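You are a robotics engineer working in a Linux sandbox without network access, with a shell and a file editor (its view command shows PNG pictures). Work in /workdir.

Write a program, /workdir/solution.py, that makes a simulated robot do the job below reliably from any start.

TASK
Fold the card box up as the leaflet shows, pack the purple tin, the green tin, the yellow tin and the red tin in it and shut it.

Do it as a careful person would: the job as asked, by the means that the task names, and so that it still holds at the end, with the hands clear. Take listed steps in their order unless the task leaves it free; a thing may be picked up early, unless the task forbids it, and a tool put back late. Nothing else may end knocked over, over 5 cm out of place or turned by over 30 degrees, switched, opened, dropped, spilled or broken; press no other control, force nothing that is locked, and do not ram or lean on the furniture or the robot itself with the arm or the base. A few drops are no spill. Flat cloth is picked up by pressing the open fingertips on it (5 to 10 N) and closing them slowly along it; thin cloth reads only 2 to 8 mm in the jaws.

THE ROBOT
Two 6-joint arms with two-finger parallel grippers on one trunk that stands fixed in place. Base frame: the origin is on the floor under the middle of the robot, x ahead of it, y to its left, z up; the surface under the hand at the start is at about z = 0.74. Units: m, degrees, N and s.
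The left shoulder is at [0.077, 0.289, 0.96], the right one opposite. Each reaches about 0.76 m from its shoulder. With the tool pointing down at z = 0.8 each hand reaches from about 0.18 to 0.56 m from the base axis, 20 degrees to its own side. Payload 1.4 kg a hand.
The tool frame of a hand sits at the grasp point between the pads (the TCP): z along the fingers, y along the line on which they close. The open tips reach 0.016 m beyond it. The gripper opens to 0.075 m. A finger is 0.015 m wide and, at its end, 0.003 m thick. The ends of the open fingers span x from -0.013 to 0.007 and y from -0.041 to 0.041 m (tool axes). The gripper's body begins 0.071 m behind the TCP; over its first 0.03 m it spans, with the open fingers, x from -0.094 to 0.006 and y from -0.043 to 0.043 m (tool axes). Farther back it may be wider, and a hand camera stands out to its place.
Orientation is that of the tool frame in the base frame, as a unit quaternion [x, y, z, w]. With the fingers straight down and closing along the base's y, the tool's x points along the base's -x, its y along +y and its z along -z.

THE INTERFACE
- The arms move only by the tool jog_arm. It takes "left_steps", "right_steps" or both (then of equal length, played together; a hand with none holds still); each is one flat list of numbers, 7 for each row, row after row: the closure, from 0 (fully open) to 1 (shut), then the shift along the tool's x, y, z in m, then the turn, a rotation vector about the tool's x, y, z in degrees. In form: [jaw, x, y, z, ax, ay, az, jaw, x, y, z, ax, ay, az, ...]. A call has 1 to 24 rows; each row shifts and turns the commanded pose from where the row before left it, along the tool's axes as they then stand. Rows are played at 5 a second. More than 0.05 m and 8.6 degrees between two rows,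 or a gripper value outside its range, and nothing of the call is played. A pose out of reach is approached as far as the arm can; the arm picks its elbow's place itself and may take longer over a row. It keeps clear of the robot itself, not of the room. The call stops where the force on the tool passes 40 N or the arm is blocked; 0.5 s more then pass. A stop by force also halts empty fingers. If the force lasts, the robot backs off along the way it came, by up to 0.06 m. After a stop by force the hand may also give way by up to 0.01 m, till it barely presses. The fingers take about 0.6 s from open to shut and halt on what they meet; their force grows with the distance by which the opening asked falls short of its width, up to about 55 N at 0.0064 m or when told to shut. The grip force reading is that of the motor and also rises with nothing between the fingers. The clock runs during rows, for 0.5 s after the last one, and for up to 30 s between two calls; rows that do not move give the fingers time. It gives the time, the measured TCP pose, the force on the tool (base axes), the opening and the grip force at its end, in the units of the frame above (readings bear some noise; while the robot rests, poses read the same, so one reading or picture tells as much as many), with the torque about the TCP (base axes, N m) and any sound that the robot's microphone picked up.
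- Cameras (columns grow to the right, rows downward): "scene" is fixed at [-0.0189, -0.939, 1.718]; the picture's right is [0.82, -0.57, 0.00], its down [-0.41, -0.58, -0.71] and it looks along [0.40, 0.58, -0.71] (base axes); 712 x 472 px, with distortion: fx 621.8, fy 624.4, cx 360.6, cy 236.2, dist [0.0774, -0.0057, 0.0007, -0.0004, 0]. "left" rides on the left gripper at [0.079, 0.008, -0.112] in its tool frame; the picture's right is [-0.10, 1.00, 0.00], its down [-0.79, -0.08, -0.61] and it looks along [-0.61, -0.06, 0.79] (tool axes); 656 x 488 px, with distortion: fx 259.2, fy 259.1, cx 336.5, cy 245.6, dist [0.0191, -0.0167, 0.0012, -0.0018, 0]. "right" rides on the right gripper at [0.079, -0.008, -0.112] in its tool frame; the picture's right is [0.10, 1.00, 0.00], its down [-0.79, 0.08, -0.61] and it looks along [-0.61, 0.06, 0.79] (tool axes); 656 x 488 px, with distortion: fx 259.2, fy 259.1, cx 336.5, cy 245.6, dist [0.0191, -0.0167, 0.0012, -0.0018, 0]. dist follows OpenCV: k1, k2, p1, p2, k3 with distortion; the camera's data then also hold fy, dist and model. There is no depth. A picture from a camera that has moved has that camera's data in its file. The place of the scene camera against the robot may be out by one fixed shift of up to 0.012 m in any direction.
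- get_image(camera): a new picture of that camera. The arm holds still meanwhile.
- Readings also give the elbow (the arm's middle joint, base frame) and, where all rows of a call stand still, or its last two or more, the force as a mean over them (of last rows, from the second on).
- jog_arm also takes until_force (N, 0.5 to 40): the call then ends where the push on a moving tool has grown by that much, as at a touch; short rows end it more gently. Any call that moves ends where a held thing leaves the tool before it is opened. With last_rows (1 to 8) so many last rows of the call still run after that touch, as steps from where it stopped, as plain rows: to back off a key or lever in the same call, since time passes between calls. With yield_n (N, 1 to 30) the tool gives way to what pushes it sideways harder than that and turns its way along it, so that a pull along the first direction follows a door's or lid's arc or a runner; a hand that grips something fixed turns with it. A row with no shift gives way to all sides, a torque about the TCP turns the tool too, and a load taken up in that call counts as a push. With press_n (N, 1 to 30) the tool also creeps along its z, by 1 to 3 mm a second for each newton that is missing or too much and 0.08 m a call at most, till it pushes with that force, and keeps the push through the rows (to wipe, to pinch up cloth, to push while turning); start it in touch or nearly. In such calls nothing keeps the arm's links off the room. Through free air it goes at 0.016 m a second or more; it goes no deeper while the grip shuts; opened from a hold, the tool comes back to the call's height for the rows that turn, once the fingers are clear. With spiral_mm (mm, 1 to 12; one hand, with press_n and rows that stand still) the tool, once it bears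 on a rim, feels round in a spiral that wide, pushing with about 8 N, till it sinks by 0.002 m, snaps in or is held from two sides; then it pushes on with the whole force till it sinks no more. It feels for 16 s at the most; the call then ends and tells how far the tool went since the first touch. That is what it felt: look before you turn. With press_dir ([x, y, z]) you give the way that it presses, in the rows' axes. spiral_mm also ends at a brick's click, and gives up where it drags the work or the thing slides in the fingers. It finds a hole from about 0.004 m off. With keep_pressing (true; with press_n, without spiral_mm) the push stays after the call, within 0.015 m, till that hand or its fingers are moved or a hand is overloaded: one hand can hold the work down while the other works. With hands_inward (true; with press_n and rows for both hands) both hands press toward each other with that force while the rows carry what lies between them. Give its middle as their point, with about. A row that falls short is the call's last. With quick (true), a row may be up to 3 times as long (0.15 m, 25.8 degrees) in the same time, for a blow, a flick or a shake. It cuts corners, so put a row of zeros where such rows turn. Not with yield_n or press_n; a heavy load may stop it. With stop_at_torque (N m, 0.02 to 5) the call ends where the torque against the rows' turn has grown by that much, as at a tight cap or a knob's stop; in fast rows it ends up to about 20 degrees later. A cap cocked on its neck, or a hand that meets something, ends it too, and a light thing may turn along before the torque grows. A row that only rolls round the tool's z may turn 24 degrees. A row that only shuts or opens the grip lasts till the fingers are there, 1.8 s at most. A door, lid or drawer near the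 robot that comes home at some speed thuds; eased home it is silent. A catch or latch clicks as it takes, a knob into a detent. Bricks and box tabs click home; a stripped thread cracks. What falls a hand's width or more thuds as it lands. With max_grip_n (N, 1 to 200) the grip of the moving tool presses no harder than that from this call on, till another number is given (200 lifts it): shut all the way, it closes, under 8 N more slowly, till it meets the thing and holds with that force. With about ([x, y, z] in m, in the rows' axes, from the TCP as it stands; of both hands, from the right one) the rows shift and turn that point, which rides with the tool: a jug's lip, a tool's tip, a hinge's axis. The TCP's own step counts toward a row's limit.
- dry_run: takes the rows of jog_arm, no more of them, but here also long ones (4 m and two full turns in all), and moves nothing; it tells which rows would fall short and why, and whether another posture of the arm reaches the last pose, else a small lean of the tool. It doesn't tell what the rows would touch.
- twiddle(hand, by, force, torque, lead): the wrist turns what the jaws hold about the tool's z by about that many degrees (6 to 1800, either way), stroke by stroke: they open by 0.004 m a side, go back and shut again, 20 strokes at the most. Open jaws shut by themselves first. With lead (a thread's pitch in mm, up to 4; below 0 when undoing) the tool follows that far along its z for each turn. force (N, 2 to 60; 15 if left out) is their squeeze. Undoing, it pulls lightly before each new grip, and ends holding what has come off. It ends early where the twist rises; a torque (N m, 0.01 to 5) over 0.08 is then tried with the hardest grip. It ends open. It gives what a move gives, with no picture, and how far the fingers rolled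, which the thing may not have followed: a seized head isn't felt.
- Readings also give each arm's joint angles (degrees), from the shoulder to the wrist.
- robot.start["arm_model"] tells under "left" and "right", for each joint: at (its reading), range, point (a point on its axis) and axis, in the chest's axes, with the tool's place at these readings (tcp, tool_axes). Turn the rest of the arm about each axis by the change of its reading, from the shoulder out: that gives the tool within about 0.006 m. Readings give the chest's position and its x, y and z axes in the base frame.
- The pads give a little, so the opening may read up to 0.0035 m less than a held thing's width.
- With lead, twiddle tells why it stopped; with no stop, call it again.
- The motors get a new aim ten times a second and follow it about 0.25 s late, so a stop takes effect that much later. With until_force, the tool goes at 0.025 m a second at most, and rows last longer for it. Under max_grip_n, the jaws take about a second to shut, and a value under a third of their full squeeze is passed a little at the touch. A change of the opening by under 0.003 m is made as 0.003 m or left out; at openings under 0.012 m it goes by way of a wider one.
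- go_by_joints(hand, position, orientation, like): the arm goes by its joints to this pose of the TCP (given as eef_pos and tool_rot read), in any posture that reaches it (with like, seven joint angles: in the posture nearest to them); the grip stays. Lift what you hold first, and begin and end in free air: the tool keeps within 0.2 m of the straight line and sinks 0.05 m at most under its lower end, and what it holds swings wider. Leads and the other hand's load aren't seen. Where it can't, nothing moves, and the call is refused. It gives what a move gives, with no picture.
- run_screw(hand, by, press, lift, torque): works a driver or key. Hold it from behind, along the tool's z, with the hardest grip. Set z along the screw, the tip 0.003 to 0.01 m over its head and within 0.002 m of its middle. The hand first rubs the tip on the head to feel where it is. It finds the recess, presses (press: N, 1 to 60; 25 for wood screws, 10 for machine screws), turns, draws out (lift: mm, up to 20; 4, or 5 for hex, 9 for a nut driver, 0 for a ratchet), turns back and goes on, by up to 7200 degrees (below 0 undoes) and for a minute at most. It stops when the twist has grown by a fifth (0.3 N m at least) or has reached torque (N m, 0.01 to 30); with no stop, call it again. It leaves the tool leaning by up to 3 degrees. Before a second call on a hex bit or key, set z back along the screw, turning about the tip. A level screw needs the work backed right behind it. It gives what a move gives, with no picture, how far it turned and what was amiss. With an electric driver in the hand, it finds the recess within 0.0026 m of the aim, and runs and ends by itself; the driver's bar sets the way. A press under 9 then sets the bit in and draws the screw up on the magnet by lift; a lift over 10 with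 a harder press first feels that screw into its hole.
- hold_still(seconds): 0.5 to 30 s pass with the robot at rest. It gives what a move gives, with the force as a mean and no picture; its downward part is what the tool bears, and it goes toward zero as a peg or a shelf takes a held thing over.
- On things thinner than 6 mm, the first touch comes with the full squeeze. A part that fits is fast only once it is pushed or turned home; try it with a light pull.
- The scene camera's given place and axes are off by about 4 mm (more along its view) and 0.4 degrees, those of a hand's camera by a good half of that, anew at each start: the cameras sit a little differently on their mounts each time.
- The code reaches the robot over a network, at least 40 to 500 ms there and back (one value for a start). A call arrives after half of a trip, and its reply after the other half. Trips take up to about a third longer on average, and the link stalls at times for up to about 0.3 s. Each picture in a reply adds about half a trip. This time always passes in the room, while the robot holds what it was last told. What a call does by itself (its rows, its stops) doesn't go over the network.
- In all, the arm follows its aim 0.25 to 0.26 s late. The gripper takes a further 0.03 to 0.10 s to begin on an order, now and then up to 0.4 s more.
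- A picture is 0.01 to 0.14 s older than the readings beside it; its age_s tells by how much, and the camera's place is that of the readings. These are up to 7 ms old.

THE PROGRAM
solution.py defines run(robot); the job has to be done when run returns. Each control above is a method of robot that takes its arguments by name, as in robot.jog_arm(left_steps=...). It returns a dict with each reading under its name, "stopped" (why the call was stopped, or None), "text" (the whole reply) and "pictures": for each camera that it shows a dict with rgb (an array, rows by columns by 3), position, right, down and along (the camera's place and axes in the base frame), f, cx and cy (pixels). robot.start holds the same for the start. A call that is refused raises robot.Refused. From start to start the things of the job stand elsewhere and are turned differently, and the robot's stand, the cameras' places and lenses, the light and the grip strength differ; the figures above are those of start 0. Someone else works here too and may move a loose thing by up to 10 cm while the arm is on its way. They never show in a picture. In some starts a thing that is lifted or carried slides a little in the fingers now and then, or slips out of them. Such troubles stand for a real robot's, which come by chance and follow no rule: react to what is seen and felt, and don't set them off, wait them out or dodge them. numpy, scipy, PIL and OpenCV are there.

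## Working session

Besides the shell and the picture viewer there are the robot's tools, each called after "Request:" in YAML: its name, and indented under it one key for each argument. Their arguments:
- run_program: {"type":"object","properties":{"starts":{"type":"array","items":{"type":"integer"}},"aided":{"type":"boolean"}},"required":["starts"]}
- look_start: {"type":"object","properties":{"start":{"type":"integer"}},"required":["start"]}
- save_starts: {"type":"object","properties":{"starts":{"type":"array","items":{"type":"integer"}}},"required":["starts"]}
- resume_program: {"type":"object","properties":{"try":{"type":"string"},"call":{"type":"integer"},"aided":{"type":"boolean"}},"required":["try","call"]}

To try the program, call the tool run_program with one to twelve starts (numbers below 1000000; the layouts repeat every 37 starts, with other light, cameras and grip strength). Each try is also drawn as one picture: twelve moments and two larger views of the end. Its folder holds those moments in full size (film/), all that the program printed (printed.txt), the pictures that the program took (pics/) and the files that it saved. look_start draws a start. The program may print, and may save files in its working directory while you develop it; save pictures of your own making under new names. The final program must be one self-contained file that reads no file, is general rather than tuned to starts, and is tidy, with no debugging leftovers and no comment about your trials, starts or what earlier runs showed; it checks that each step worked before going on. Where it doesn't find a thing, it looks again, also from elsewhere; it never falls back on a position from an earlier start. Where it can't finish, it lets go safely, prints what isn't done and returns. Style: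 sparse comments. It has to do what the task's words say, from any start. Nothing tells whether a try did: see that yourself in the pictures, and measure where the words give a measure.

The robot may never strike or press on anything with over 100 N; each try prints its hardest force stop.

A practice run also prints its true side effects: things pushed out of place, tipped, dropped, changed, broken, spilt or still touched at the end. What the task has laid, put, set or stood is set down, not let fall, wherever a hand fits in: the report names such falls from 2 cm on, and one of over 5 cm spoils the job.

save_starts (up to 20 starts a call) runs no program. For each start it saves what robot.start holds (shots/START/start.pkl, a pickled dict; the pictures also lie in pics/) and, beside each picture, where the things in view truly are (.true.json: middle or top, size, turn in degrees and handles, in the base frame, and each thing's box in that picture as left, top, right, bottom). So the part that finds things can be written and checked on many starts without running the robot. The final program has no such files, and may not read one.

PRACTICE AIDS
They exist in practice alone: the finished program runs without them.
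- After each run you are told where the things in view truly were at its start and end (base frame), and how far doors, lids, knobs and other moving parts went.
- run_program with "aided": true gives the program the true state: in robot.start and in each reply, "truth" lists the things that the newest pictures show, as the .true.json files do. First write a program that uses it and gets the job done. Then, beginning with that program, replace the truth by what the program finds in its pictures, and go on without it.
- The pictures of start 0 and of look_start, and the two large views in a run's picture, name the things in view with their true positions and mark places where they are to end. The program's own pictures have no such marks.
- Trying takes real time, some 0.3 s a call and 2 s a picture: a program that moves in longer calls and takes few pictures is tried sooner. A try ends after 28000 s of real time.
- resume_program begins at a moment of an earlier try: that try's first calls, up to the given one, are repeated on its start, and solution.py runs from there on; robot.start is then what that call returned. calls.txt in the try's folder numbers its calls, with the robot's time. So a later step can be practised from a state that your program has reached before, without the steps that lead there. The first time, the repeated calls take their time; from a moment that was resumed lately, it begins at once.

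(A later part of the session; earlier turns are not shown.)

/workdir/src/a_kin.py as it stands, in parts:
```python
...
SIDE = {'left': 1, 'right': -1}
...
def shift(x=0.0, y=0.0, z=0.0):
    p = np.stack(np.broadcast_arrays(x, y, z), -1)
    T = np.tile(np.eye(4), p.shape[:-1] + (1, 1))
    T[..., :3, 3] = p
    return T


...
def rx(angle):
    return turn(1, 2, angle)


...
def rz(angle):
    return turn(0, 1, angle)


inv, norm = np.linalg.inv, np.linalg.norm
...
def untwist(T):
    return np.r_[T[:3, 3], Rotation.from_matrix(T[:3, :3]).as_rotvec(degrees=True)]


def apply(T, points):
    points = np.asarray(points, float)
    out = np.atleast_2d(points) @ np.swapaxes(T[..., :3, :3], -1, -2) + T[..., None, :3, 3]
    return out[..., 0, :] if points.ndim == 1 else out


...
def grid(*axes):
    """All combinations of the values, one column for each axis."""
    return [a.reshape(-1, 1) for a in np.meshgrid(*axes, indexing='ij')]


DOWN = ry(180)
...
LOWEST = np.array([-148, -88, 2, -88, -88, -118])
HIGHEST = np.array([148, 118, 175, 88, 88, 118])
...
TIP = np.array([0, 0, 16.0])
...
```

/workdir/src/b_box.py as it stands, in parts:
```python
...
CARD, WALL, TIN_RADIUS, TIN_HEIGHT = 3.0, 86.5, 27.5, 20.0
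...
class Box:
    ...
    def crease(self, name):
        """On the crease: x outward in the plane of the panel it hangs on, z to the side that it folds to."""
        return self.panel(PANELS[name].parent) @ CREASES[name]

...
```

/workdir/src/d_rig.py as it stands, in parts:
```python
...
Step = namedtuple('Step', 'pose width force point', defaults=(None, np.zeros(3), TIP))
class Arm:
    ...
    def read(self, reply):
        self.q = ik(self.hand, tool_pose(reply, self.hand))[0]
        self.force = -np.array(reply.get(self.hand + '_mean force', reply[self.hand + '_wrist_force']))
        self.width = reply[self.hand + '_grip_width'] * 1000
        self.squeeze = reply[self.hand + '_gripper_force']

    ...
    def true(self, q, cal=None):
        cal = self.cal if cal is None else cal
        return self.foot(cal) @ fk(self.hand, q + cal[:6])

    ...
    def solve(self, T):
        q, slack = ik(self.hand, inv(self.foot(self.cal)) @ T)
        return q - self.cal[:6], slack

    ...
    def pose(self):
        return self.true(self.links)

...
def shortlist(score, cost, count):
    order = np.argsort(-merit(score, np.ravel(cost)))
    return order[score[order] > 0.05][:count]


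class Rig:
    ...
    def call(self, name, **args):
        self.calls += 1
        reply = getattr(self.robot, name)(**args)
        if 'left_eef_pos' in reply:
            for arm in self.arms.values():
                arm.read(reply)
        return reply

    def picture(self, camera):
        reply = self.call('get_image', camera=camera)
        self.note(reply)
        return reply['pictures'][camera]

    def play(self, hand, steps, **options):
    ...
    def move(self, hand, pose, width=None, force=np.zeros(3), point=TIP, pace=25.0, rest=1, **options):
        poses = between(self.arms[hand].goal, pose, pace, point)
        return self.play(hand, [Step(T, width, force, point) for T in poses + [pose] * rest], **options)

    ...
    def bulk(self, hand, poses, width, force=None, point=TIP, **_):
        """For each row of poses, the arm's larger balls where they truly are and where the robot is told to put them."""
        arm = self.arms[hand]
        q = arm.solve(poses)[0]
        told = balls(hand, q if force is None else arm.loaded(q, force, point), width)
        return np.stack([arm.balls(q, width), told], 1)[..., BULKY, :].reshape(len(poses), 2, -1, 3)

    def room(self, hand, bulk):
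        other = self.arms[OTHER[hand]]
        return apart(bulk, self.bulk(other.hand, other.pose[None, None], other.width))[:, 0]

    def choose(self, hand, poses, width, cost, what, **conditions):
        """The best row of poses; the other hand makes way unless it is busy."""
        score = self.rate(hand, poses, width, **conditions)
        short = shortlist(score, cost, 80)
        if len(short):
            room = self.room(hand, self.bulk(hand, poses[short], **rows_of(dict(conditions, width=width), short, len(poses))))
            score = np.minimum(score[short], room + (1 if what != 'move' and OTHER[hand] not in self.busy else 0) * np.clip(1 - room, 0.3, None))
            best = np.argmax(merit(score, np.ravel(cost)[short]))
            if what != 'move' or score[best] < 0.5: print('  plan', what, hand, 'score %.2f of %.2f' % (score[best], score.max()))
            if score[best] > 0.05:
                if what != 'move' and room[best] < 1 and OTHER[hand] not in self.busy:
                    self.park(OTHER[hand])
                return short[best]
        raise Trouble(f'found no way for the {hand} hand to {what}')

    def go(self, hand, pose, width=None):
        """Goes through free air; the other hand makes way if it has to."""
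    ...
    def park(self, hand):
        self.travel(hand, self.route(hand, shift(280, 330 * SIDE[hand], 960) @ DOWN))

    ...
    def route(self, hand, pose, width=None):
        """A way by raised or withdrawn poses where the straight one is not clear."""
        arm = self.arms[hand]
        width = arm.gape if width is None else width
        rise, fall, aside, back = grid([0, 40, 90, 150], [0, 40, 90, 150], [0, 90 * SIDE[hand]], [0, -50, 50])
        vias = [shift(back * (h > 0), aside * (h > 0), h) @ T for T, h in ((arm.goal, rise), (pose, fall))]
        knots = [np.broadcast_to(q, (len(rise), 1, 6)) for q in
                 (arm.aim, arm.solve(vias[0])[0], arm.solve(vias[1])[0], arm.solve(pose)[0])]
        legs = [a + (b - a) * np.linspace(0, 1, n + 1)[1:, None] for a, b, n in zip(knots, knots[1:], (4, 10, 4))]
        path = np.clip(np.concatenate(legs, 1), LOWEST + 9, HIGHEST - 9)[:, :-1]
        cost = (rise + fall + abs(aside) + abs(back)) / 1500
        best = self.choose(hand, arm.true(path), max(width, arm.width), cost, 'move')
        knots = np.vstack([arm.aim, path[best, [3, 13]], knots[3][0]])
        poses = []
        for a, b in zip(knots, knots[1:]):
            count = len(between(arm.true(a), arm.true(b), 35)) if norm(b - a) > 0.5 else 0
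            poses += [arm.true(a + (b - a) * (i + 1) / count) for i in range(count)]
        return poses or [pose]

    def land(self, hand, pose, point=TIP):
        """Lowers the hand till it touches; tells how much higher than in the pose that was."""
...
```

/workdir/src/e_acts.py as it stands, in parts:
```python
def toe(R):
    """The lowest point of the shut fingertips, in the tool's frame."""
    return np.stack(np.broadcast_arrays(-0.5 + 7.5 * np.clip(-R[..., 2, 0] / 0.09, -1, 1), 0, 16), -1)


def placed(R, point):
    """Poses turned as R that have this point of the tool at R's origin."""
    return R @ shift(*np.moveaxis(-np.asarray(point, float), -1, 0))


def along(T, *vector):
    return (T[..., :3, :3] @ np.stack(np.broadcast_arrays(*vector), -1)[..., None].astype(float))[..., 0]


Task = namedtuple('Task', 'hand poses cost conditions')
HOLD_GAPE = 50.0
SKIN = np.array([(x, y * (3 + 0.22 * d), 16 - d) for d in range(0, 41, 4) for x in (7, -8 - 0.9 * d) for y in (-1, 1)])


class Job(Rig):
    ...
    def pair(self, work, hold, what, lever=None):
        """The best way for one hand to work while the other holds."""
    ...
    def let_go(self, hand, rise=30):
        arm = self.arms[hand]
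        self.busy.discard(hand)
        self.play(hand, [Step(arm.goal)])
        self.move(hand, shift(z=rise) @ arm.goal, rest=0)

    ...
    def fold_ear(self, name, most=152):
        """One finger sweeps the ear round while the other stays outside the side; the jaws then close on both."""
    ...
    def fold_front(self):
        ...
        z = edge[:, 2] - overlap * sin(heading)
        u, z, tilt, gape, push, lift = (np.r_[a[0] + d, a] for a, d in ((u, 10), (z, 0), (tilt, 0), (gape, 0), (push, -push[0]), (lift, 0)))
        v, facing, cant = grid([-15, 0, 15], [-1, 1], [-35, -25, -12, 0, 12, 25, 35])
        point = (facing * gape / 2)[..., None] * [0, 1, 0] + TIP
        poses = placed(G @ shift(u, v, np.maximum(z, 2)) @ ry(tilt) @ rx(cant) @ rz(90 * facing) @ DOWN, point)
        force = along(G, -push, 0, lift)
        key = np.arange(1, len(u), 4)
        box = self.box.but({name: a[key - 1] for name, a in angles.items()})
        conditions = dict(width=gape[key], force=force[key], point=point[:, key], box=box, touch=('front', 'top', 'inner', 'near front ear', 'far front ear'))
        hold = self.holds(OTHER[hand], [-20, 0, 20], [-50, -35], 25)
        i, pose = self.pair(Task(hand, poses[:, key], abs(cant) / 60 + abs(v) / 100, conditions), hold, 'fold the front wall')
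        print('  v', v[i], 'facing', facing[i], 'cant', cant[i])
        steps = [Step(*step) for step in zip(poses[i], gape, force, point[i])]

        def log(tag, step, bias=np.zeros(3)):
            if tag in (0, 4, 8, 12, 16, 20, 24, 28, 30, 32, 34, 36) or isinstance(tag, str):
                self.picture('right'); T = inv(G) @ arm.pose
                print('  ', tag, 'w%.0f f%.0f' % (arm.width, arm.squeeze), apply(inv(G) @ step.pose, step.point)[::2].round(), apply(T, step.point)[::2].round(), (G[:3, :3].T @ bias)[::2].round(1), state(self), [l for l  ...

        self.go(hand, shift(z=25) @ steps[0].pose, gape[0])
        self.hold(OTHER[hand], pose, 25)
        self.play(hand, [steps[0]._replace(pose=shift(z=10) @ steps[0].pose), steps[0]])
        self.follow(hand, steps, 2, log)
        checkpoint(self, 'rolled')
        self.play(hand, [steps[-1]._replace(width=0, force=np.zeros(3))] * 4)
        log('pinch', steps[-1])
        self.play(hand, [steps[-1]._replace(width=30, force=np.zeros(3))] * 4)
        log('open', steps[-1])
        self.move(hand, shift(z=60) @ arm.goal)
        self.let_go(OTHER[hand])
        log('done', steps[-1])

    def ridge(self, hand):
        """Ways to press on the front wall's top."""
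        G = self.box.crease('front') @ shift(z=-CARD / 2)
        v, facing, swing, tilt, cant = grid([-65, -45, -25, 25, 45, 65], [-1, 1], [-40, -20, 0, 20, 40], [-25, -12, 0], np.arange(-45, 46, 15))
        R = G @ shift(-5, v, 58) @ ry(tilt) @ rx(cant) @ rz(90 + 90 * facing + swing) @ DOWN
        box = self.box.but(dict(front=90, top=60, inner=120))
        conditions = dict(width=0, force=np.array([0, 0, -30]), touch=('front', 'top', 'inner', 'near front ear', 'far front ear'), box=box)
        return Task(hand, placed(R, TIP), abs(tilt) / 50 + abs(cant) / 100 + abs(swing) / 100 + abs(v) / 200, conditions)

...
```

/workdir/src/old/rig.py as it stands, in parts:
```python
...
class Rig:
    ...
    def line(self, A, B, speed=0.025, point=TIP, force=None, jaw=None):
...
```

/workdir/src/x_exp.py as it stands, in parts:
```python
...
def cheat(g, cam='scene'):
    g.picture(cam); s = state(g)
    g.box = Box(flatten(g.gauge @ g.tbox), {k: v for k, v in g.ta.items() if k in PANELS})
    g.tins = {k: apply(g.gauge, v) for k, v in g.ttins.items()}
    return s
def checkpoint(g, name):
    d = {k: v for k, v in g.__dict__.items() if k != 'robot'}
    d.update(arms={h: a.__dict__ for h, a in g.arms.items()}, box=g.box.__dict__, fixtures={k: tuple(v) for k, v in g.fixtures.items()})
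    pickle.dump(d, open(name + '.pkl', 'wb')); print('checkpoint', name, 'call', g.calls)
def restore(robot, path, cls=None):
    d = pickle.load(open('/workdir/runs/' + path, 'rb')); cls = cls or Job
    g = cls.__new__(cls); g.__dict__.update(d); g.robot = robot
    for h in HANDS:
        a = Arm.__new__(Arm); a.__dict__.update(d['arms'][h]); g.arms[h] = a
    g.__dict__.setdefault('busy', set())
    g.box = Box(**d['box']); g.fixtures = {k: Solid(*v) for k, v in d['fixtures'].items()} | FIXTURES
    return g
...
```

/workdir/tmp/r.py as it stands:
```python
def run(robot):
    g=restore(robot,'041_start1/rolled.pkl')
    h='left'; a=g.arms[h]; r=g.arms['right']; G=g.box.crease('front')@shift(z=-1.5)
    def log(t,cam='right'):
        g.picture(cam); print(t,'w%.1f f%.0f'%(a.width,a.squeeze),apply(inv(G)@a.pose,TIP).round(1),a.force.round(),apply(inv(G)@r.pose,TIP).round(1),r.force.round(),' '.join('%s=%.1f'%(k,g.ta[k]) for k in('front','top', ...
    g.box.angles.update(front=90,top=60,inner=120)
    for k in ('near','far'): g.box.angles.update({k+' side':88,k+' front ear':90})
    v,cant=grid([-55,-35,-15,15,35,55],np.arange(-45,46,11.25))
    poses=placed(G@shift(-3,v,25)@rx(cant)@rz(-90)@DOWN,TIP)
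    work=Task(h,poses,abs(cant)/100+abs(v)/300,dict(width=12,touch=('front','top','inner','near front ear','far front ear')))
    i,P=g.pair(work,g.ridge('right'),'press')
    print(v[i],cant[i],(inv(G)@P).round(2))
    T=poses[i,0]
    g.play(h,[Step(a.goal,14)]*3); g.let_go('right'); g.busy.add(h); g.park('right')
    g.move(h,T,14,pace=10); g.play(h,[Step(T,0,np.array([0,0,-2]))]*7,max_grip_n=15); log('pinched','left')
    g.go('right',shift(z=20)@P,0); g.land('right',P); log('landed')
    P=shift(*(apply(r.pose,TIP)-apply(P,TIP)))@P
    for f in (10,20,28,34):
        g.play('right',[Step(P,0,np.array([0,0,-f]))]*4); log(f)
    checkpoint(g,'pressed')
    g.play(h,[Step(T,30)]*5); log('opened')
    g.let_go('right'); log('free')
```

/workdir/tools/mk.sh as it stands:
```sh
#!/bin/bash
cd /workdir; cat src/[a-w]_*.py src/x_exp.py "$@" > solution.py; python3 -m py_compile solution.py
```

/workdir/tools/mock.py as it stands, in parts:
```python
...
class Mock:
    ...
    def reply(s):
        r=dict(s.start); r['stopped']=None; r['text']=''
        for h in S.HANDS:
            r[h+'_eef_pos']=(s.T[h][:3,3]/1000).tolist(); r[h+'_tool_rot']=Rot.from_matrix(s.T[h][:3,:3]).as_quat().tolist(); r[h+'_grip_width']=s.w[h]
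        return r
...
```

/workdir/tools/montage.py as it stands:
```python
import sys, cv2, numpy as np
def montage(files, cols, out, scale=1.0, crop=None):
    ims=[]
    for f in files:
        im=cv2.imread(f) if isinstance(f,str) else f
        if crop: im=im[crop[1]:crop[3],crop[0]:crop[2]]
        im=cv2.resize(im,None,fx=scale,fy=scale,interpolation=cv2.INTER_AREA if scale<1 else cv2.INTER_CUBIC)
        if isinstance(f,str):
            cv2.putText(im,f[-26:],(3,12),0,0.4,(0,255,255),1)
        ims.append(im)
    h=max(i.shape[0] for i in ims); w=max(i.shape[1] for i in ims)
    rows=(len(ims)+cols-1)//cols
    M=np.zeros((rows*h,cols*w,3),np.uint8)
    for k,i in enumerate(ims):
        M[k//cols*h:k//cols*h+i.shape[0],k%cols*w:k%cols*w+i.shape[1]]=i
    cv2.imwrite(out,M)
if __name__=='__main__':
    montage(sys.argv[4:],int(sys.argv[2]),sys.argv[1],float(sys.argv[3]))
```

Request:
resume_program:
  try: "041_start1"
  call: 206
  aided: true

```text
start 1: the program ran to its end; ended at 378 s after 27 calls; force stops 0; side effects: tin box front is still touched; tin box inner is still touched; picture: runs/043_start1/film.png
truly, at the start (base frame, m): card box middle [0.372, -0.068, 0.741], turned 170.0 degrees; purple tin middle [0.247, 0.244, 0.75], turned 68.0 degrees; card box inside top [0.372, -0.07, 0.743], turned 170.0 degrees; green tin middle [0.344, 0.269, 0.75], turned -8.0 degrees; yellow tin middle [0.422, 0.243, 0.75], turned -84.0 degrees; red tin middle [0.509, 0.229, 0.75], turned -97.0 degrees; card box right side middle [0.262, -0.049, 0.741], turned to 0.0 degrees (shut 90.0, open 0.0); card box right front ear middle [0.281, 0.061, 0.741], turned to -0.0 degrees (shut 90.0, open 0.0); card box front wall middle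 [0.392, 0.042, 0.741], turned to -0.0 degrees (shut 90.0, open 0.0); card box wall top middle [0.396, 0.071, 0.741], turned to -0.0 degrees (shut 90.0, open 0.0); card box right back ear middle [0.243, -0.16, 0.741], turned to 0.0 degrees (shut 90.0, open 0.0); card box inner wall middle [0.401, 0.099, 0.741], turned to -0.0 degrees (shut 90.0, open 0.0); card box back wall middle [0.353, -0.179, 0.741], turned to -0.0 degrees (shut 90.0, open 0.0); card box left side middle [0.483, -0.087, 0.741], turned to 0.0 degrees (shut 90.0, open 0.0); card box left front ear middle [0.502, 0.023, 0.741], turned to -0.0 degrees (shut 90.0, open 0.0); card box right lid wing middle [0.234, -0.27, 0.741], turned to 0.0 degrees (shut 90.0, open 0.0)
truly, at the end (base frame, m): card box middle [0.34, -0.053, 0.742], turned 166.0 degrees; purple tin middle [0.247, 0.244, 0.75], turned 68.0 degrees; card box inside top [0.34, -0.055, 0.743], turned 166.0 degrees; green tin middle [0.344, 0.269, 0.75], turned -8.0 degrees; yellow tin middle [0.422, 0.243, 0.75], turned -84.0 degrees; red tin middle [0.509, 0.229, 0.75], turned -97.0 degrees; card box inner wall middle [0.357, 0.015, 0.776], turned to 102.9 degrees (shut 90.0, open 0.0); card box front wall middle [0.362, 0.032, 0.767], turned to 88.1 degrees (shut 90.0, open 0.0); card box wall top middle [0.361, 0.03, 0.795], turned to 47.2 degrees (shut 90.0, open 0.0); card box left front ear middle [0.417, 0.014, 0.768], turned to 89.4 degrees (shut 90.0, open 0.0); card box right front ear middle [0.304, 0.042, 0.768], turned to 89.4 degrees (shut 90.0, open 0.0); card box left side middle [0.425, -0.074, 0.767], turned to 87.3 degrees (shut 90.0, open 0.0); card box right side middle [0.255, -0.031, 0.767], turned to 87.3 degrees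 (shut 90.0, open 0.0); box leaflet middle [0.627, -0.041, 0.873], turned -93.0 degrees; card box back wall middle [0.313, -0.162, 0.741], turned to 0.0 degrees (shut 90.0, open 0.0); card box left back ear middle [0.398, -0.183, 0.767], turned to -1.2 degrees (shut 90.0, open 0.0)
truly, parts that move: card box right side turns from 90 (shut) to 0 (open) degrees: 0 at the start, 0 to 87.9 on the way, 87.3 at the end; card box right front ear turns from 90 (shut) to 0 (open) degrees: -0 at the start, -0 to 90 on the way, 89.4 at the end; card box front wall turns from 90 (shut) to 0 (open) degrees: -0 at the start, -0 to 90.6 on the way, 88.1 at the end; card box wall top turns from 90 (shut) to 0 (open) degrees: -0 at the start, -0 to 59.9 on the way, 47.2 at the end; card box right back ear turns from 90 (shut) to 0 (open) degrees: 0 at the start, -6 to 0 on the way, -6 at the end; card box inner wall turns from 90 (shut) to 0 (open) degrees: -0 at the start, -0 to 123.6 on the way, 102.9 at the end; card box back wall turns from 90 (shut) to 0 (open) degrees: -0 at the start, -0.6 to 0.5 on the way, 0 at the end; card box left side turns from 90 (shut) to 0 (open) degrees: 0 at the start, 0 to 87.9 on the way, 87.3 at the end
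  pair press left work 1.50 hold 1.06 gap 1.04 cost 1.10
[15] [-33.75] [[-9.800e-01 -5.000e-02  2.000e-01 -8.210e+00]
 [ 0.000e+00  9.700e-01  2.600e-01 -6.914e+01]
 [-2.100e-01  2.500e-01 -9.400e-01  7.312e+01]
 [ 0.000e+00  0.000e+00  0.000e+00  1.000e+00]]
pinched w8.9 f10 [ 1.9 20.8 20.6] [-2.  1. -0.] [-366.2    5.   203.4] [-0. -0.  1.] front=90.5 top=58.2 inner=120.7 
  land right -2.5 F 0.1 -> -3.9 rise -2.0 [-0.9  0.6]
landed w8.9 f10 [ 3.2 23.  19.8] [ 0.  0. -0.] [ -4.7 -63.9  56. ] [-4. -3. -4.] front=90.5 top=59.6 inner=119.8 
10 w8.9 f10 [ 3.2 23.  19.8] [-0.  0. -0.] [ -3.3 -64.2  56.4] [ 3.  2. -9.] front=90.5 top=59.7 inner=119.7 
20 w8.9 f10 [ 3.  22.9 19.9] [-1.  1. -0.] [ -5.8 -62.2  55.7] [ -2.  -1. -23.] front=90.5 top=59.8 inner=119.7 
28 w8.9 f10 [ 3.  22.9 19.9] [-0.  1. -0.] [ -6.7 -61.5  52.3] [ -2.  -1. -30.] front=90.5 top=59.8 inner=119.6 
34 w8.9 f10 [ 3.  22.9 19.9] [-0.  1. -0.] [ -6.7 -60.4  51.2] [ -3.  -2. -34.] front=90.5 top=59.9 inner=119.6 
checkpoint pressed call 228
opened w30.0 f1 [-2.2 17.8 23.4] [1. 1. 0.] [ -7.3 -59.5  51.4] [ -3.  -2. -35.] front=88.6 top=49.0 inner=105.7 
free w30.0 f1 [-3.3 16.2 24.5] [ 0.  1. -0.] [  0.6 -67.5  85.1] [3. 2. 1.] front=88.2 top=47.2 inner=102.9
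```

```bash
cd /workdir; ls runs/043_start1/pics/*.png runs/042_start1/pics/*.png | tr '\n' ' '; python3 tools/montage.py tmp/m.png 2 1 $(ls runs/043_start1/pics/*right.png | sed -n '1p;5p;6p') $(ls runs/042_start1/pics/*right.png | sed -n '4p')
```

```text
runs/042_start1/pics/248_right.png runs/042_start1/pics/251_right.png runs/042_start1/pics/253_right.png runs/042_start1/pics/255_right.png runs/042_start1/pics/257_right.png runs/042_start1/pics/259_right.png runs/042_start1/pics/261_right.png runs/042_start1/pics/265_right.png runs/042_start1/pics/267_right.png runs/042_start1/pics/269_right.png runs/042_start1/pics/271_right.png runs/042_start1/pics/273_right.png runs/042_start1/pics/275_right.png runs/042_start1/pics/278_right.png runs/042_start1/pics/281_right.png runs/042_start1/pics/283_right.png runs/042_start1/pics/285_right.png runs/042_start1/pics/287_right.png runs/042_start1/pics/289_right.png runs/043_start1/pics/249_right.png runs/043_start1/pics/256_left.png runs/043_start1/pics/264_right.png runs/043_start1/pics/266_right.png runs/043_start1/pics/268_right.png runs/043_start1/pics/270_right.png runs/043_start1/pics/272_right.png runs/043_start1/pics/274_right.png runs/043_start1/pics/277_right.png 
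```

View /workdir/tmp/m.png

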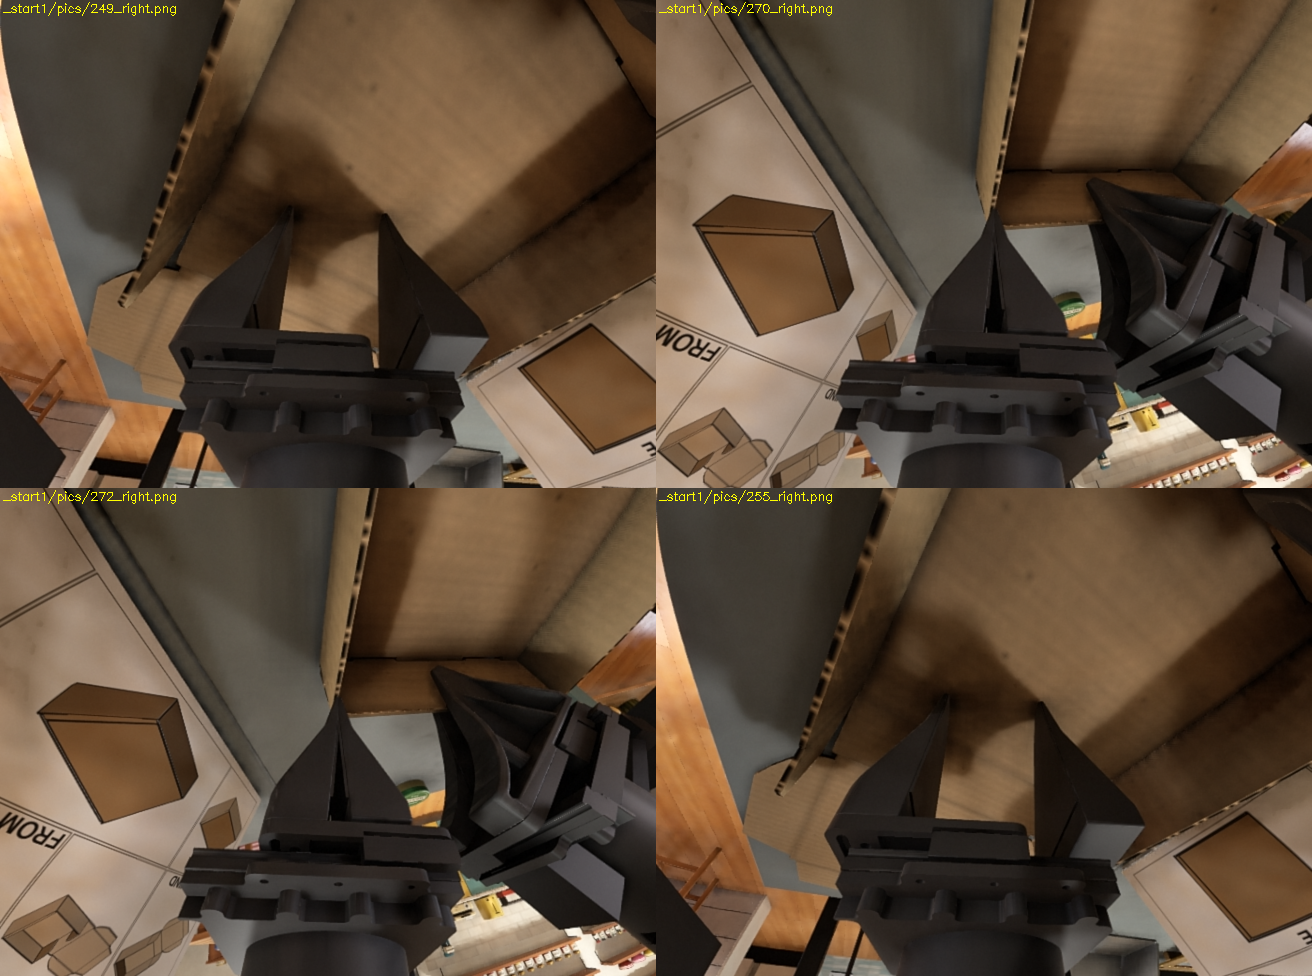

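```bash
cd /workdir; python3 - <<'EOF'
s=open('tmp/r.py').read()
s=s.replace("""g.play(h,[Step(a.goal,14)]*3); g.let_go('right'); g.busy.add(h); g.park('right')
    g.move(h,T,14,pace=10); g.play(h,[Step(T,0,np.array([0,0,-2]))]*7,max_grip_n=15); log('pinched','left')""","""g.play(h,[Step(a.goal,14)]*3)
    g.move(h,T,14,pace=10,rest=3); g.play(h,[Step(T,0,np.array([0,0,-2]))]*7,max_grip_n=15); g.let_go('right'); g.busy.add(h); log('pinched','left')
    B=g.box.pose; print(cheat(g,'right')); P=g.box.pose@inv(B)@shift(*along(G,0,15,0))@P; G=g.box.pose@inv(B)@G; g.box.angles.update(front=90,top=60,inner=120)""")
s=s.replace("g.let_go('right'); log('free')","g.let_go('right'); log('free'); print([t for t in g.truth if t['name'] in('card box','card box wall top','card box inner wall','card box front wall')])")
s=s.replace("print(v[i],cant[i],(inv(G)@P).round(2))","")
open('tmp/r.py','w').write(s)
EOF
sh tools/mk.sh tmp/r.py;  python3 tools/mock.py 1 | head -5
```

```text
  pair press left work 1.50 hold 1.06 gap 1.04 cost 1.10
pinched w0.0 f0 [ 1.2 21.2 21.7] [ 0.  0. -0.] [-138.3   18.6   32.4] [0. 0. 0.] front=-0.0 top=-0.0 inner=-0.0 

  plan move right score 0.22 of 0.22
landed w0.0 f0 [ 1.2 21.2 21.7] [ 0.  0. -0.] [ -4.9 -50.3  55.8] [0. 0. 0.] front=-0.0 top=-0.0 inner=-0.0 
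```

Request:
resume_program:
  try: "041_start1"
  call: 206
  aided: true

```text
start 1: the program ran to its end; ended at 379 s after 28 calls; force stops 0; side effects: tin box front is still touched; tin box inner is still touched; picture: runs/044_start1/film.png
truly, at the start (base frame, m): card box middle [0.372, -0.068, 0.741], turned 170.0 degrees; purple tin middle [0.247, 0.244, 0.75], turned 68.0 degrees; card box inside top [0.372, -0.07, 0.743], turned 170.0 degrees; green tin middle [0.344, 0.269, 0.75], turned -8.0 degrees; yellow tin middle [0.422, 0.243, 0.75], turned -84.0 degrees; red tin middle [0.509, 0.229, 0.75], turned -97.0 degrees; card box right side middle [0.262, -0.049, 0.741], turned to 0.0 degrees (shut 90.0, open 0.0); card box right front ear middle [0.281, 0.061, 0.741], turned to -0.0 degrees (shut 90.0, open 0.0); card box front wall middle [0.392, 0.042, 0.741], turned to -0.0 degrees (shut 90.0, open 0.0); card box wall top middle [0.396, 0.071, 0.741], turned to -0.0 degrees (shut 90.0, open 0.0); card box right back ear middle [0.243, -0.16, 0.741], turned to 0.0 degrees (shut 90.0, open 0.0); card box inner wall middle [0.401, 0.099, 0.741], turned to -0.0 degrees (shut 90.0, open 0.0); card box back wall middle [0.353, -0.179, 0.741], turned to -0.0 degrees (shut 90.0, open 0.0); card box left side middle [0.483, -0.087, 0.741], turned to 0.0 degrees (shut 90.0, open 0.0); card box left front ear middle [0.502, 0.023, 0.741], turned to -0.0 degrees (shut 90.0, open 0.0); card box right lid wing middle [0.234, -0.27, 0.741], turned to 0.0 degrees (shut 90.0, open 0.0)
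truly, at the end (base frame, m): card box middle [0.363, -0.058, 0.742], turned 166.0 degrees; purple tin middle [0.247, 0.244, 0.75], turned 68.0 degrees; card box inside top [0.363, -0.059, 0.743], turned 166.0 degrees; green tin middle [0.344, 0.269, 0.75], turned -8.0 degrees; yellow tin middle [0.422, 0.243, 0.75], turned -84.0 degrees; red tin middle [0.509, 0.229, 0.75], turned -97.0 degrees; card box inner wall middle [0.38, 0.01, 0.776], turned to 94.8 degrees (shut 90.0, open 0.0); card box front wall middle [0.385, 0.027, 0.767], turned to 87.7 degrees (shut 90.0, open 0.0); card box wall top middle [0.385, 0.026, 0.795], turned to 54.2 degrees (shut 90.0, open 0.0); card box right front ear middle [0.327, 0.038, 0.768], turned to 89.4 degrees (shut 90.0, open 0.0); card box left front ear middle [0.44, 0.009, 0.768], turned to 89.4 degrees (shut 90.0, open 0.0); card box right side middle [0.278, -0.036, 0.767], turned to 87.5 degrees (shut 90.0, open 0.0); card box left side middle [0.448, -0.079, 0.767], turned to 87.5 degrees (shut 90.0, open 0.0); box leaflet middle [0.627, -0.041, 0.873], turned -93.0 degrees; card box back wall middle [0.335, -0.166, 0.741], turned to -0.0 degrees (shut 90.0, open 0.0); card box right back ear middle [0.247, -0.143, 0.767], turned to -6.0 degrees (shut 90.0, open 0.0)
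truly, parts that move: card box right side turns from 90 (shut) to 0 (open) degrees: 0 at the start, 0 to 88.4 on the way, 87.5 at the end; card box right front ear turns from 90 (shut) to 0 (open) degrees: -0 at the start, -0 to 90 on the way, 89.4 at the end; card box front wall turns from 90 (shut) to 0 (open) degrees: -0 at the start, -0 to 90.6 on the way, 87.7 at the end; card box wall top turns from 90 (shut) to 0 (open) degrees: -0 at the start, -0 to 72.2 on the way, 54.2 at the end; card box right back ear turns from 90 (shut) to 0 (open) degrees: 0 at the start, -6 to 0 on the way, -6 at the end; card box inner wall turns from 90 (shut) to 0 (open) degrees: -0 at the start, -0 to 123.6 on the way, 94.8 at the end; card box back wall turns from 90 (shut) to 0 (open) degrees: -0 at the start, -0.8 to -0 on the way, -0 at the end; card box left side turns from 90 (shut) to 0 (open) degrees: 0 at the start, 0 to 88.4 on the way, 87.5 at the end
  pair press left work 1.50 hold 1.06 gap 1.04 cost 1.10
pinched w9.2 f10 [-4.8 11.6 26.3] [-0. -0. -0.] [-134.4   16.3   30.4] [0. 0. 1.] front=90.5 top=57.7 inner=120.5 
box d(-1 -1 -0.0) t0 ns=88 nfe=90 front=90 top=58 nbe=-6 inner=120 fs=88 ffe~90 fbe=-1
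  plan move right score 0.09 of 0.09
  land right -2.5 F -0.7 -> -8.4 rise 0.4 [0.5 1.7]
landed w8.1 f39 [-2.  12.7 26.2] [-3.  2. -1.] [ -3.2 -50.1  58.4] [-4. -2. -8.] front=90.5 top=59.6 inner=119.8 
10 w8.1 f38 [-1.8 12.9 26.2] [-3.  3. -0.] [ -2.4 -49.8  58.4] [  2.   2. -13.] front=90.5 top=59.7 inner=119.8 
20 w8.1 f39 [-1.7 12.9 26.2] [-3.  3. -0.] [ -3.1 -47.8  58.2] [ -3.  -0. -25.] front=90.5 top=59.8 inner=119.7 
28 w8.1 f39 [-1.5 13.1 26. ] [-2.  2. -0.] [ -4.8 -46.1  54. ] [ -1.  -0. -30.] front=90.5 top=59.9 inner=119.6 
34 w8.1 f39 [-1.5 13.1 26. ] [-2.  2. -0.] [ -3.4 -46.3  54.7] [  0.   1. -36.] front=90.5 top=60.0 inner=119.5 
checkpoint pressed call 229
opened w30.3 f0 [-0.8 14.5 25.5] [ 0. -1.  1.] [ -4.7 -45.9  53.5] [ -2.  -1. -36.] front=90.0 top=72.2 inner=99.6 
free w30.3 f1 [-2.3 13.1 26.5] [-0. -0.  0.] [  0.1 -51.3  87.8] [2. 1. 0.] front=87.7 top=54.2 inner=94.8 
[{'name': 'card box', 'centre': [0.363, -0.058, 0.742], 'size': [0.173, 0.173, 0.003], 'yaw': 166.0, 'tilt': 0, 'foot_top_z': [0.74, 0.743]}, {'name': 'card box inner wall', 'centre': [0.38, 0.01, 0.776], 'handles': [[0.378, 0.001, 0.761]], 'moves': 'turns', 'axis': [0.97, -0.25, 0.0], 'pivot': [0.384, 0.023, 0.797], 'now': 94.8, 'shut_open': [90.0, 0.0]}, {'name': 'card box front wall', 'centre': [0.385, 0.027, 0.767], 'moves': 'turns', 'axis': [0.97, -0.25, 0.0], 'pivot': [0.385, 0.026, 0.741], 'now': 87.7, 'shut_open': [90.0, 0.0]}, {'name': 'card box wall top', 'centre': [0.385, 0.026, 0.795], 'moves': 'turns', 'axis': [0.97, -0.25, 0.0], 'pivot': [0.385, 0.028, 0.792], 'now': 54.2, 'shut_open': [90.0, 0.0]}]
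```

```bash
cd /workdir; cat > tmp/r.py <<'EOF'
def run(robot):
    g=restore(robot,'044_start1/pressed.pkl')
    h='left'; a=g.arms[h]; r=g.arms['right']; G=g.box.crease('front')@shift(z=-1.5)
    def log(t,cam='right'):
        g.picture(cam); print(t,'w%.1f f%.0f'%(a.width,a.squeeze),apply(inv(G)@a.pose,TIP).round(1),a.force.round(),r.force.round(),' '.join('%s=%.1f'%(k,g.ta[k]) for k in('front','top','inner') if k in g.fresh),[l for l in g.text.split('\n') if 'sound' in l or 'click' in l or 'heard' in l] or '')
    T=a.goal
    for w in (18,14,11,8):
        g.play(h,[Step(T,w)]*5,max_grip_n=200); log(w)
    g.play(h,[Step(T,18)]*5); T=shift(z=-10)@T; g.play(h,[Step(T,18)]*3); log('low')
    for f in (4,7,11,16):
        g.play(h,[Step(T,0)]*8,max_grip_n=f); log('f%d'%f)
    print(g.text[-600:])
    g.play(h,[Step(T,30)]*5); log('opened')
    g.let_go('right'); log('free')
EOF
sh tools/mk.sh tmp/r.py
```

```text
(no output)
```

Request:
resume_program:
  try: "044_start1"
  call: 229
  aided: true

```text
start 1: the program ran to its end; ended at 403 s after 24 calls; force stops 0; side effects: none; picture: runs/045_start1/film.png
truly, at the start (base frame, m): card box middle [0.372, -0.068, 0.741], turned 170.0 degrees; purple tin middle [0.247, 0.244, 0.75], turned 68.0 degrees; card box inside top [0.372, -0.07, 0.743], turned 170.0 degrees; green tin middle [0.344, 0.269, 0.75], turned -8.0 degrees; yellow tin middle [0.422, 0.243, 0.75], turned -84.0 degrees; red tin middle [0.509, 0.229, 0.75], turned -97.0 degrees; card box right side middle [0.262, -0.049, 0.741], turned to 0.0 degrees (shut 90.0, open 0.0); card box right front ear middle [0.281, 0.061, 0.741], turned to -0.0 degrees (shut 90.0, open 0.0); card box front wall middle [0.392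, 0.042, 0.741], turned to -0.0 degrees (shut 90.0, open 0.0); card box wall top middle [0.396, 0.071, 0.741], turned to -0.0 degrees (shut 90.0, open 0.0); card box right back ear middle [0.243, -0.16, 0.741], turned to 0.0 degrees (shut 90.0, open 0.0); card box inner wall middle [0.401, 0.099, 0.741], turned to -0.0 degrees (shut 90.0, open 0.0); card box back wall middle [0.353, -0.179, 0.741], turned to -0.0 degrees (shut 90.0, open 0.0); card box left side middle [0.483, -0.087, 0.741], turned to 0.0 degrees (shut 90.0, open 0.0); card box left front ear middle [0.502, 0.023, 0.741], turned to -0.0 degrees (shut 90.0, open 0.0); card box right lid wing middle [0.234, -0.27, 0.741], turned to 0.0 degrees (shut 90.0, open 0.0)
truly, at the end (base frame, m): card box middle [0.361, -0.065, 0.742], turned 166.0 degrees; purple tin middle [0.247, 0.244, 0.75], turned 68.0 degrees; card box inside top [0.36, -0.067, 0.743], turned 166.0 degrees; green tin middle [0.344, 0.269, 0.75], turned -8.0 degrees; yellow tin middle [0.422, 0.243, 0.75], turned -84.0 degrees; red tin middle [0.509, 0.229, 0.75], turned -97.0 degrees; card box inner wall middle [0.38, 0.012, 0.767], turned to 86.4 degrees (shut 90.0, open 0.0); card box front wall middle [0.382, 0.019, 0.767], turned to 89.5 degrees (shut 90.0, open 0.0); card box wall top middle [0.381, 0.016, 0.792], turned to 92.8 degrees (shut 90.0, open 0.0); card box right front ear middle [0.326, 0.03, 0.767], turned to 89.6 degrees (shut 90.0, open 0.0); card box left front ear middle [0.437, 0.002, 0.767], turned to 89.6 degrees (shut 90.0, open 0.0); card box right side middle [0.277, -0.044, 0.767], turned to 89.7 degrees (shut 90.0, open 0.0); card box left side middle [0.445, -0.086, 0.767], turned to 89.7 degrees (shut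 90.0, open 0.0); box leaflet middle [0.627, -0.041, 0.873], turned -93.0 degrees; card box back wall middle [0.334, -0.174, 0.742], turned to -0.0 degrees (shut 90.0, open 0.0); card box right back ear middle [0.247, -0.152, 0.767], turned to -6.0 degrees (shut 90.0, open 0.0)
truly, parts that move: card box right side turns from 90 (shut) to 0 (open) degrees: 0 at the start, 0 to 89.7 on the way, 89.7 at the end; card box right front ear turns from 90 (shut) to 0 (open) degrees: -0 at the start, -0 to 90.8 on the way, 89.6 at the end; card box front wall turns from 90 (shut) to 0 (open) degrees: -0 at the start, -0 to 90.6 on the way, 89.5 at the end; card box wall top turns from 90 (shut) to 0 (open) degrees: -0 at the start, -0 to 93.9 on the way, 92.8 at the end; card box right back ear turns from 90 (shut) to 0 (open) degrees: 0 at the start, -6 to 0 on the way, -6 at the end; card box inner wall turns from 90 (shut) to 0 (open) degrees: -0 at the start, -0 to 123.6 on the way, 86.4 at the end; card box back wall turns from 90 (shut) to 0 (open) degrees: -0 at the start, -0.8 to -0 on the way, -0 at the end; card box left side turns from 90 (shut) to 0 (open) degrees: 0 at the start, 0 to 89.7 on the way, 89.7 at the end
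18 w18.1 f0 [-1.2 13.5 25.7] [ 0. -1.  1.] [ -2.  -1. -35.] front=89.8 top=71.5 inner=101.6 
14 w14.4 f0 [-3.3 14.1 26.2] [ 0. -1.  1.] [ -2.  -1. -35.] front=89.3 top=72.7 inner=100.1 
11 w12.9 f9 [-2.  13.4 26. ] [-0. -0.  0.] [ -2.  -0. -36.] front=89.3 top=72.3 inner=100.5 
8 w10.0 f19 [-0.8 13.9 25.8] [-1.  1. -1.] [ -2.   0. -36.] front=90.5 top=68.9 inner=108.3 
low w17.8 f0 [ 0.4 16.9 16.4] [ 0. -0. -1.] [ -2.  -1. -36.] front=90.1 top=70.0 inner=107.2 
f4 w9.6 f20 [-0.6 16.  16.2] [ 2. -2. -3.] [ -2.   0. -36.] front=89.9 top=69.5 inner=109.1 
f7 w9.2 f7 [ 0.1 15.7 15.5] [ 2. -2. -2.] [ -2.   0. -34.] front=89.8 top=87.1 inner=93.4 ['heard: click, click']
f11 w9.2 f7 [ 0.1 15.7 15.5] [ 2. -1. -0.] [ -2.  -0. -33.] front=89.9 top=90.8 inner=89.8 
f16 w9.2 f16 [-0.4 15.9 15.5] [ 1. -1. -1.] [ -2.   0. -33.] front=89.9 top=91.6 inner=89.0 
: [48.6, 30.2, 0.0, 122.4, -4.8, 109.8, 33.8]
left_elbow: [0.161, 0.1851, 1.188]
right_eef_pos: [0.4275, 0.0036, 0.7997]
right_tool_rot: [-0.63, 0.761, 0.158, 0.005]
right_wrist_force: [1.1, 0.3, 33.2]
right_mean force: [1.75, -0.09, 32.93]
right_moment: [0.19, 0.13, -0.02]
right_grip_width: 0.0
right_gripper_force: 42.8
right_joint angles: [36.7, 65.1, 0.0, 45.5, 69.7, 71.8, -42.5]
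right_elbow: [0.2679, -0.1452, 1.071]
left joints allow a turn about the tool's z of: [160.0, -80.0]
chest position: [-0.0004, -0.0001, 0.9601]
chest axes: [[1.0, 0.0, 0.0004], [0.0, 1.0, 0.0], [-0.0004, 0.0, 1.0]]
opened w30.0 f0 [-0.2 15.7 15.7] [ 0. -1.  0.] [ -2.   0. -32.] front=90.5 top=93.9 inner=86.3 
free w30.0 f0 [-0.3 15.7 15.8] [-0. -1. -0.] [ 3.  3. -0.] front=89.5 top=92.8 inner=86.4
```

```bash
cd /workdir
python3 - <<'EOF'
s=open('src/e_acts.py').read()
a=s.index("        checkpoint(self, 'rolled')"); b=s.index("    def ridge(self")
s=s[:a]+'''        self.box.angles.update(front=90, top=60, inner=120)
        for end in ('near ', 'far '):
            self.box.angles.update({end + 'side': 88, end + 'front ear': 90})
        self.latch_front(facing[i, 0])

    def latch_front(self, facing):
        """The left hand keeps the inner wall lightly pinched while the right one presses its tabs home."""
        left, right = self.arms['left'], self.arms['right']
        G = self.box.crease('front') @ shift(z=-CARD / 2)
        v, cant = grid([-35, -15, 15, 35], np.arange(-45, 46, 11.25))
        R = G @ shift(-3, v, 10) @ rx(cant) @ rz(90 * facing) @ DOWN
        poses = placed(R, toe(R))
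        pinch = Task('left', poses, abs(cant) / 100 + abs(v) / 200, dict(width=12, touch=ROLL + ('base',)))
        i, pose = self.pair(pinch, self.ridge('right'), 'press the tabs home')
        self.play('left', [Step(left.goal, 15)] * 3)
        self.move('left', poses[i, 0], pace=10, rest=3)
        self.let_go('right')
        self.busy.add('left')
        print('  ', apply(inv(G) @ left.pose, TIP).round(), cheat(self, 'right'))
        self.box.angles.update(front=90, top=60, inner=120)
        self.go('right', shift(z=20) @ pose, 0)
        self.land('right', pose)
        pose, force = shift(*(apply(right.pose, TIP) - apply(pose, TIP))) @ pose, np.array([0, 0, -15.0])
        self.heard = ''
        for n, push in enumerate((25, 30, 34, 34, 36, 36, 37, 37)):
            for _ in range(2):
                self.play('right', [Step(pose, 0, force)] * 3)
                force[2] -= 0.8 * np.clip(push + right.force[2], -10, 10)
            self.play('left', [Step(left.goal, 0)] * 7, max_grip_n=5 + 2 * (n % 2))
            self.picture('right'); print('  ', push, right.force.round(), 'w%.1f f%.0f' % (left.width, left.squeeze), apply(inv(G) @ right.pose, TIP).round(1), ' '.join('%s=%.1f' % (k, self.ta[k]) for k in ROLL[:3]), self.heard)
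            if self.heard.count('click') >= 2:
                break
        self.box.angles.update(top=90, inner=90)
        self.let_go('right')
        self.play('left', [Step(left.goal, 30)] * 4, max_grip_n=200)
        self.let_go('left', 60)

'''+s[b:]
s=s.replace("touch=('front', 'top', 'inner', 'near front ear', 'far front ear')","touch=ROLL")
s=s.replace("HOLD_GAPE = 50.0\n","HOLD_GAPE = 50.0\nROLL = ('front', 'top', 'inner', 'near front ear', 'far front ear')\n")
s=s.replace("grid([-65, -45, -25, 25, 45, 65], [-1, 1]","grid([-55, -40, -25, 25, 40, 55], [-1, 1]")
open('src/e_acts.py','w').write(s)
s=open('src/d_rig.py').read()
s=s.replace("""            for arm in self.arms.values():
                arm.read(reply)
""","""            for arm in self.arms.values():
                arm.read(reply)
        self.heard += ''.join(line for line in reply.get('text', '').splitlines() if line.startswith('heard'))
""")
a=s.index("        rise, fall, aside, back = grid("); b=s.index("        poses = []\n")
s=s[:a]+'''        rise, fall, aside, back = grid([0, 40, 90, 150], [0, 40, 90, 150], np.array([0, 70, 150]) * SIDE[hand], [0, -60, 50])
        knots = [arm.aim, arm.solve(shift(z=rise) @ arm.goal)[0], arm.solve(shift(z=fall) @ pose)[0], arm.solve(pose)[0]]
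        knots[2:2] = [arm.solve(shift(back, aside) @ arm.true(knots[1] + (knots[2] - knots[1]) * share))[0] for share in (0.25, 0.75)]
        knots = np.concatenate([np.broadcast_to(q, (len(rise), 1, 6)) for q in knots], 1)
        knots[:, 1:-1] = np.clip(knots[:, 1:-1], LOWEST + 9, HIGHEST - 9)
        legs = [knots[:, [k]] + np.diff(knots, axis=1)[:, [k]] * np.linspace(0, 1, n + 1)[1:, None] for k, n in enumerate((3, 4, 6, 4, 3))]
        cost = (rise + fall + abs(aside) + abs(back)) / 1500
        knots = knots[self.choose(hand, arm.true(np.concatenate(legs, 1)[:, :-1]), max(width, arm.width), cost, 'move')]
'''+s[b:]
open('src/d_rig.py','w').write(s)
EOF
cat > tmp/r.py <<'EOF'
def run(robot):
    g=restore(robot,'041_start1/rolled.pkl')
    g.box.angles.update(front=90,top=60,inner=120)
    for k in ('near','far'): g.box.angles.update({k+' side':88,k+' front ear':90})
    g.latch_front(-1); print(cheat(g)); checkpoint(g,'front')
    for name in ('near back ear','far back ear'):
        g.fold_ear(name,156); cheat(g)
    checkpoint(g,'tray')
EOF
sh tools/mk.sh tmp/r.py;  python3 tools/mock.py 1 | grep -v '^   '
```

```text
  pair press the tabs home left work 1.11 hold 1.50 gap 1.14 cost 1.18
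  plan move right score -0.74 of -0.74Traceback (most recent call last):
  File "/workdir/tools/mock.py", line 35, in <module>
    S.run(m); print('rows',m.rows)
    ~~~~~^^^
  File "/workdir/solution.py", line 1026, in run
    g.latch_front(-1); print(cheat(g)); checkpoint(g,'front')
    ~~~~~~~~~~~~~^^^^
  File "/workdir/solution.py", line 905, in latch_front
    self.go('right', shift(z=20) @ pose, 0)
    ~~~~~~~^^^^^^^^^^^^^^^^^^^^^^^^^^^^^^^^
  File "/workdir/solution.py", line 554, in go
    poses = self.route(hand, pose, width)
  File "/workdir/solution.py", line 582, in route
    knots = knots[self.choose(hand, arm.true(np.concatenate(legs, 1)[:, :-1]), max(width, arm.width), cost, 'move')]
                  ~~~~~~~~~~~^^^^^^^^^^^^^^^^^^^^^^^^^^^^^^^^^^^^^^^^^^^^^^^^^^^^^^^^^^^^^^^^^^^^^^^^^^^^^^^^^^^^^^
  File "/workdir/solution.py", line 547, in choose
    raise Trouble(f'found no way for the {hand} hand to {what}')
solution.Trouble: found no way for the right hand to move
```

```bash
cd /workdir; python3 - <<'EOF'
s=open('src/e_acts.py').read()
s=s.replace("""        pinch = Task('left', poses, abs(cant) / 100 + abs(v) / 200, dict(width=12, touch=ROLL + ('base',)))
""","""        crowded = np.clip(1 - self.room('left', self.bulk('left', poses, 15)), 0, None)[:, None]
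        pinch = Task('left', poses, abs(cant) / 100 + abs(v) / 200 + 2 * crowded, dict(width=12, touch=ROLL + ('base',)))
""")
s=s.replace("        self.play('left', [Step(left.goal, 15)] * 3)\n","        print('  v', v[i], 'cant', cant[i], 'crowded', crowded[i], untwist(inv(G) @ pose @ DOWN).round())\n        self.play('left', [Step(left.goal, 15)] * 3)\n")
open('src/e_acts.py','w').write(s)
s=open('src/d_rig.py').read()
s=s.replace("short = shortlist(score, cost, 80)","short = shortlist(score, cost, 150)")
open('src/d_rig.py','w').write(s)
EOF
sh tools/mk.sh tmp/r.py;  python3 tools/mock.py 1 2>&1| grep -v '^   ' | tail -20
```

```text
  pair press the tabs home left work 1.44 hold 0.94 gap 0.89 cost 2.76
  v [35] cant [-22.5] crowded [0.71218589] [  -8.  -48.   72.   23.   38. -151.]
  plan move right score -0.03 of -0.03
Traceback (most recent call last):
  File "/workdir/tools/mock.py", line 35, in <module>
  File "/workdir/solution.py", line 1028, in run
  File "/workdir/solution.py", line 907, in latch_front
  File "/workdir/solution.py", line 554, in go
  File "/workdir/solution.py", line 582, in route
  File "/workdir/solution.py", line 547, in choose
solution.Trouble: found no way for the right hand to move
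```

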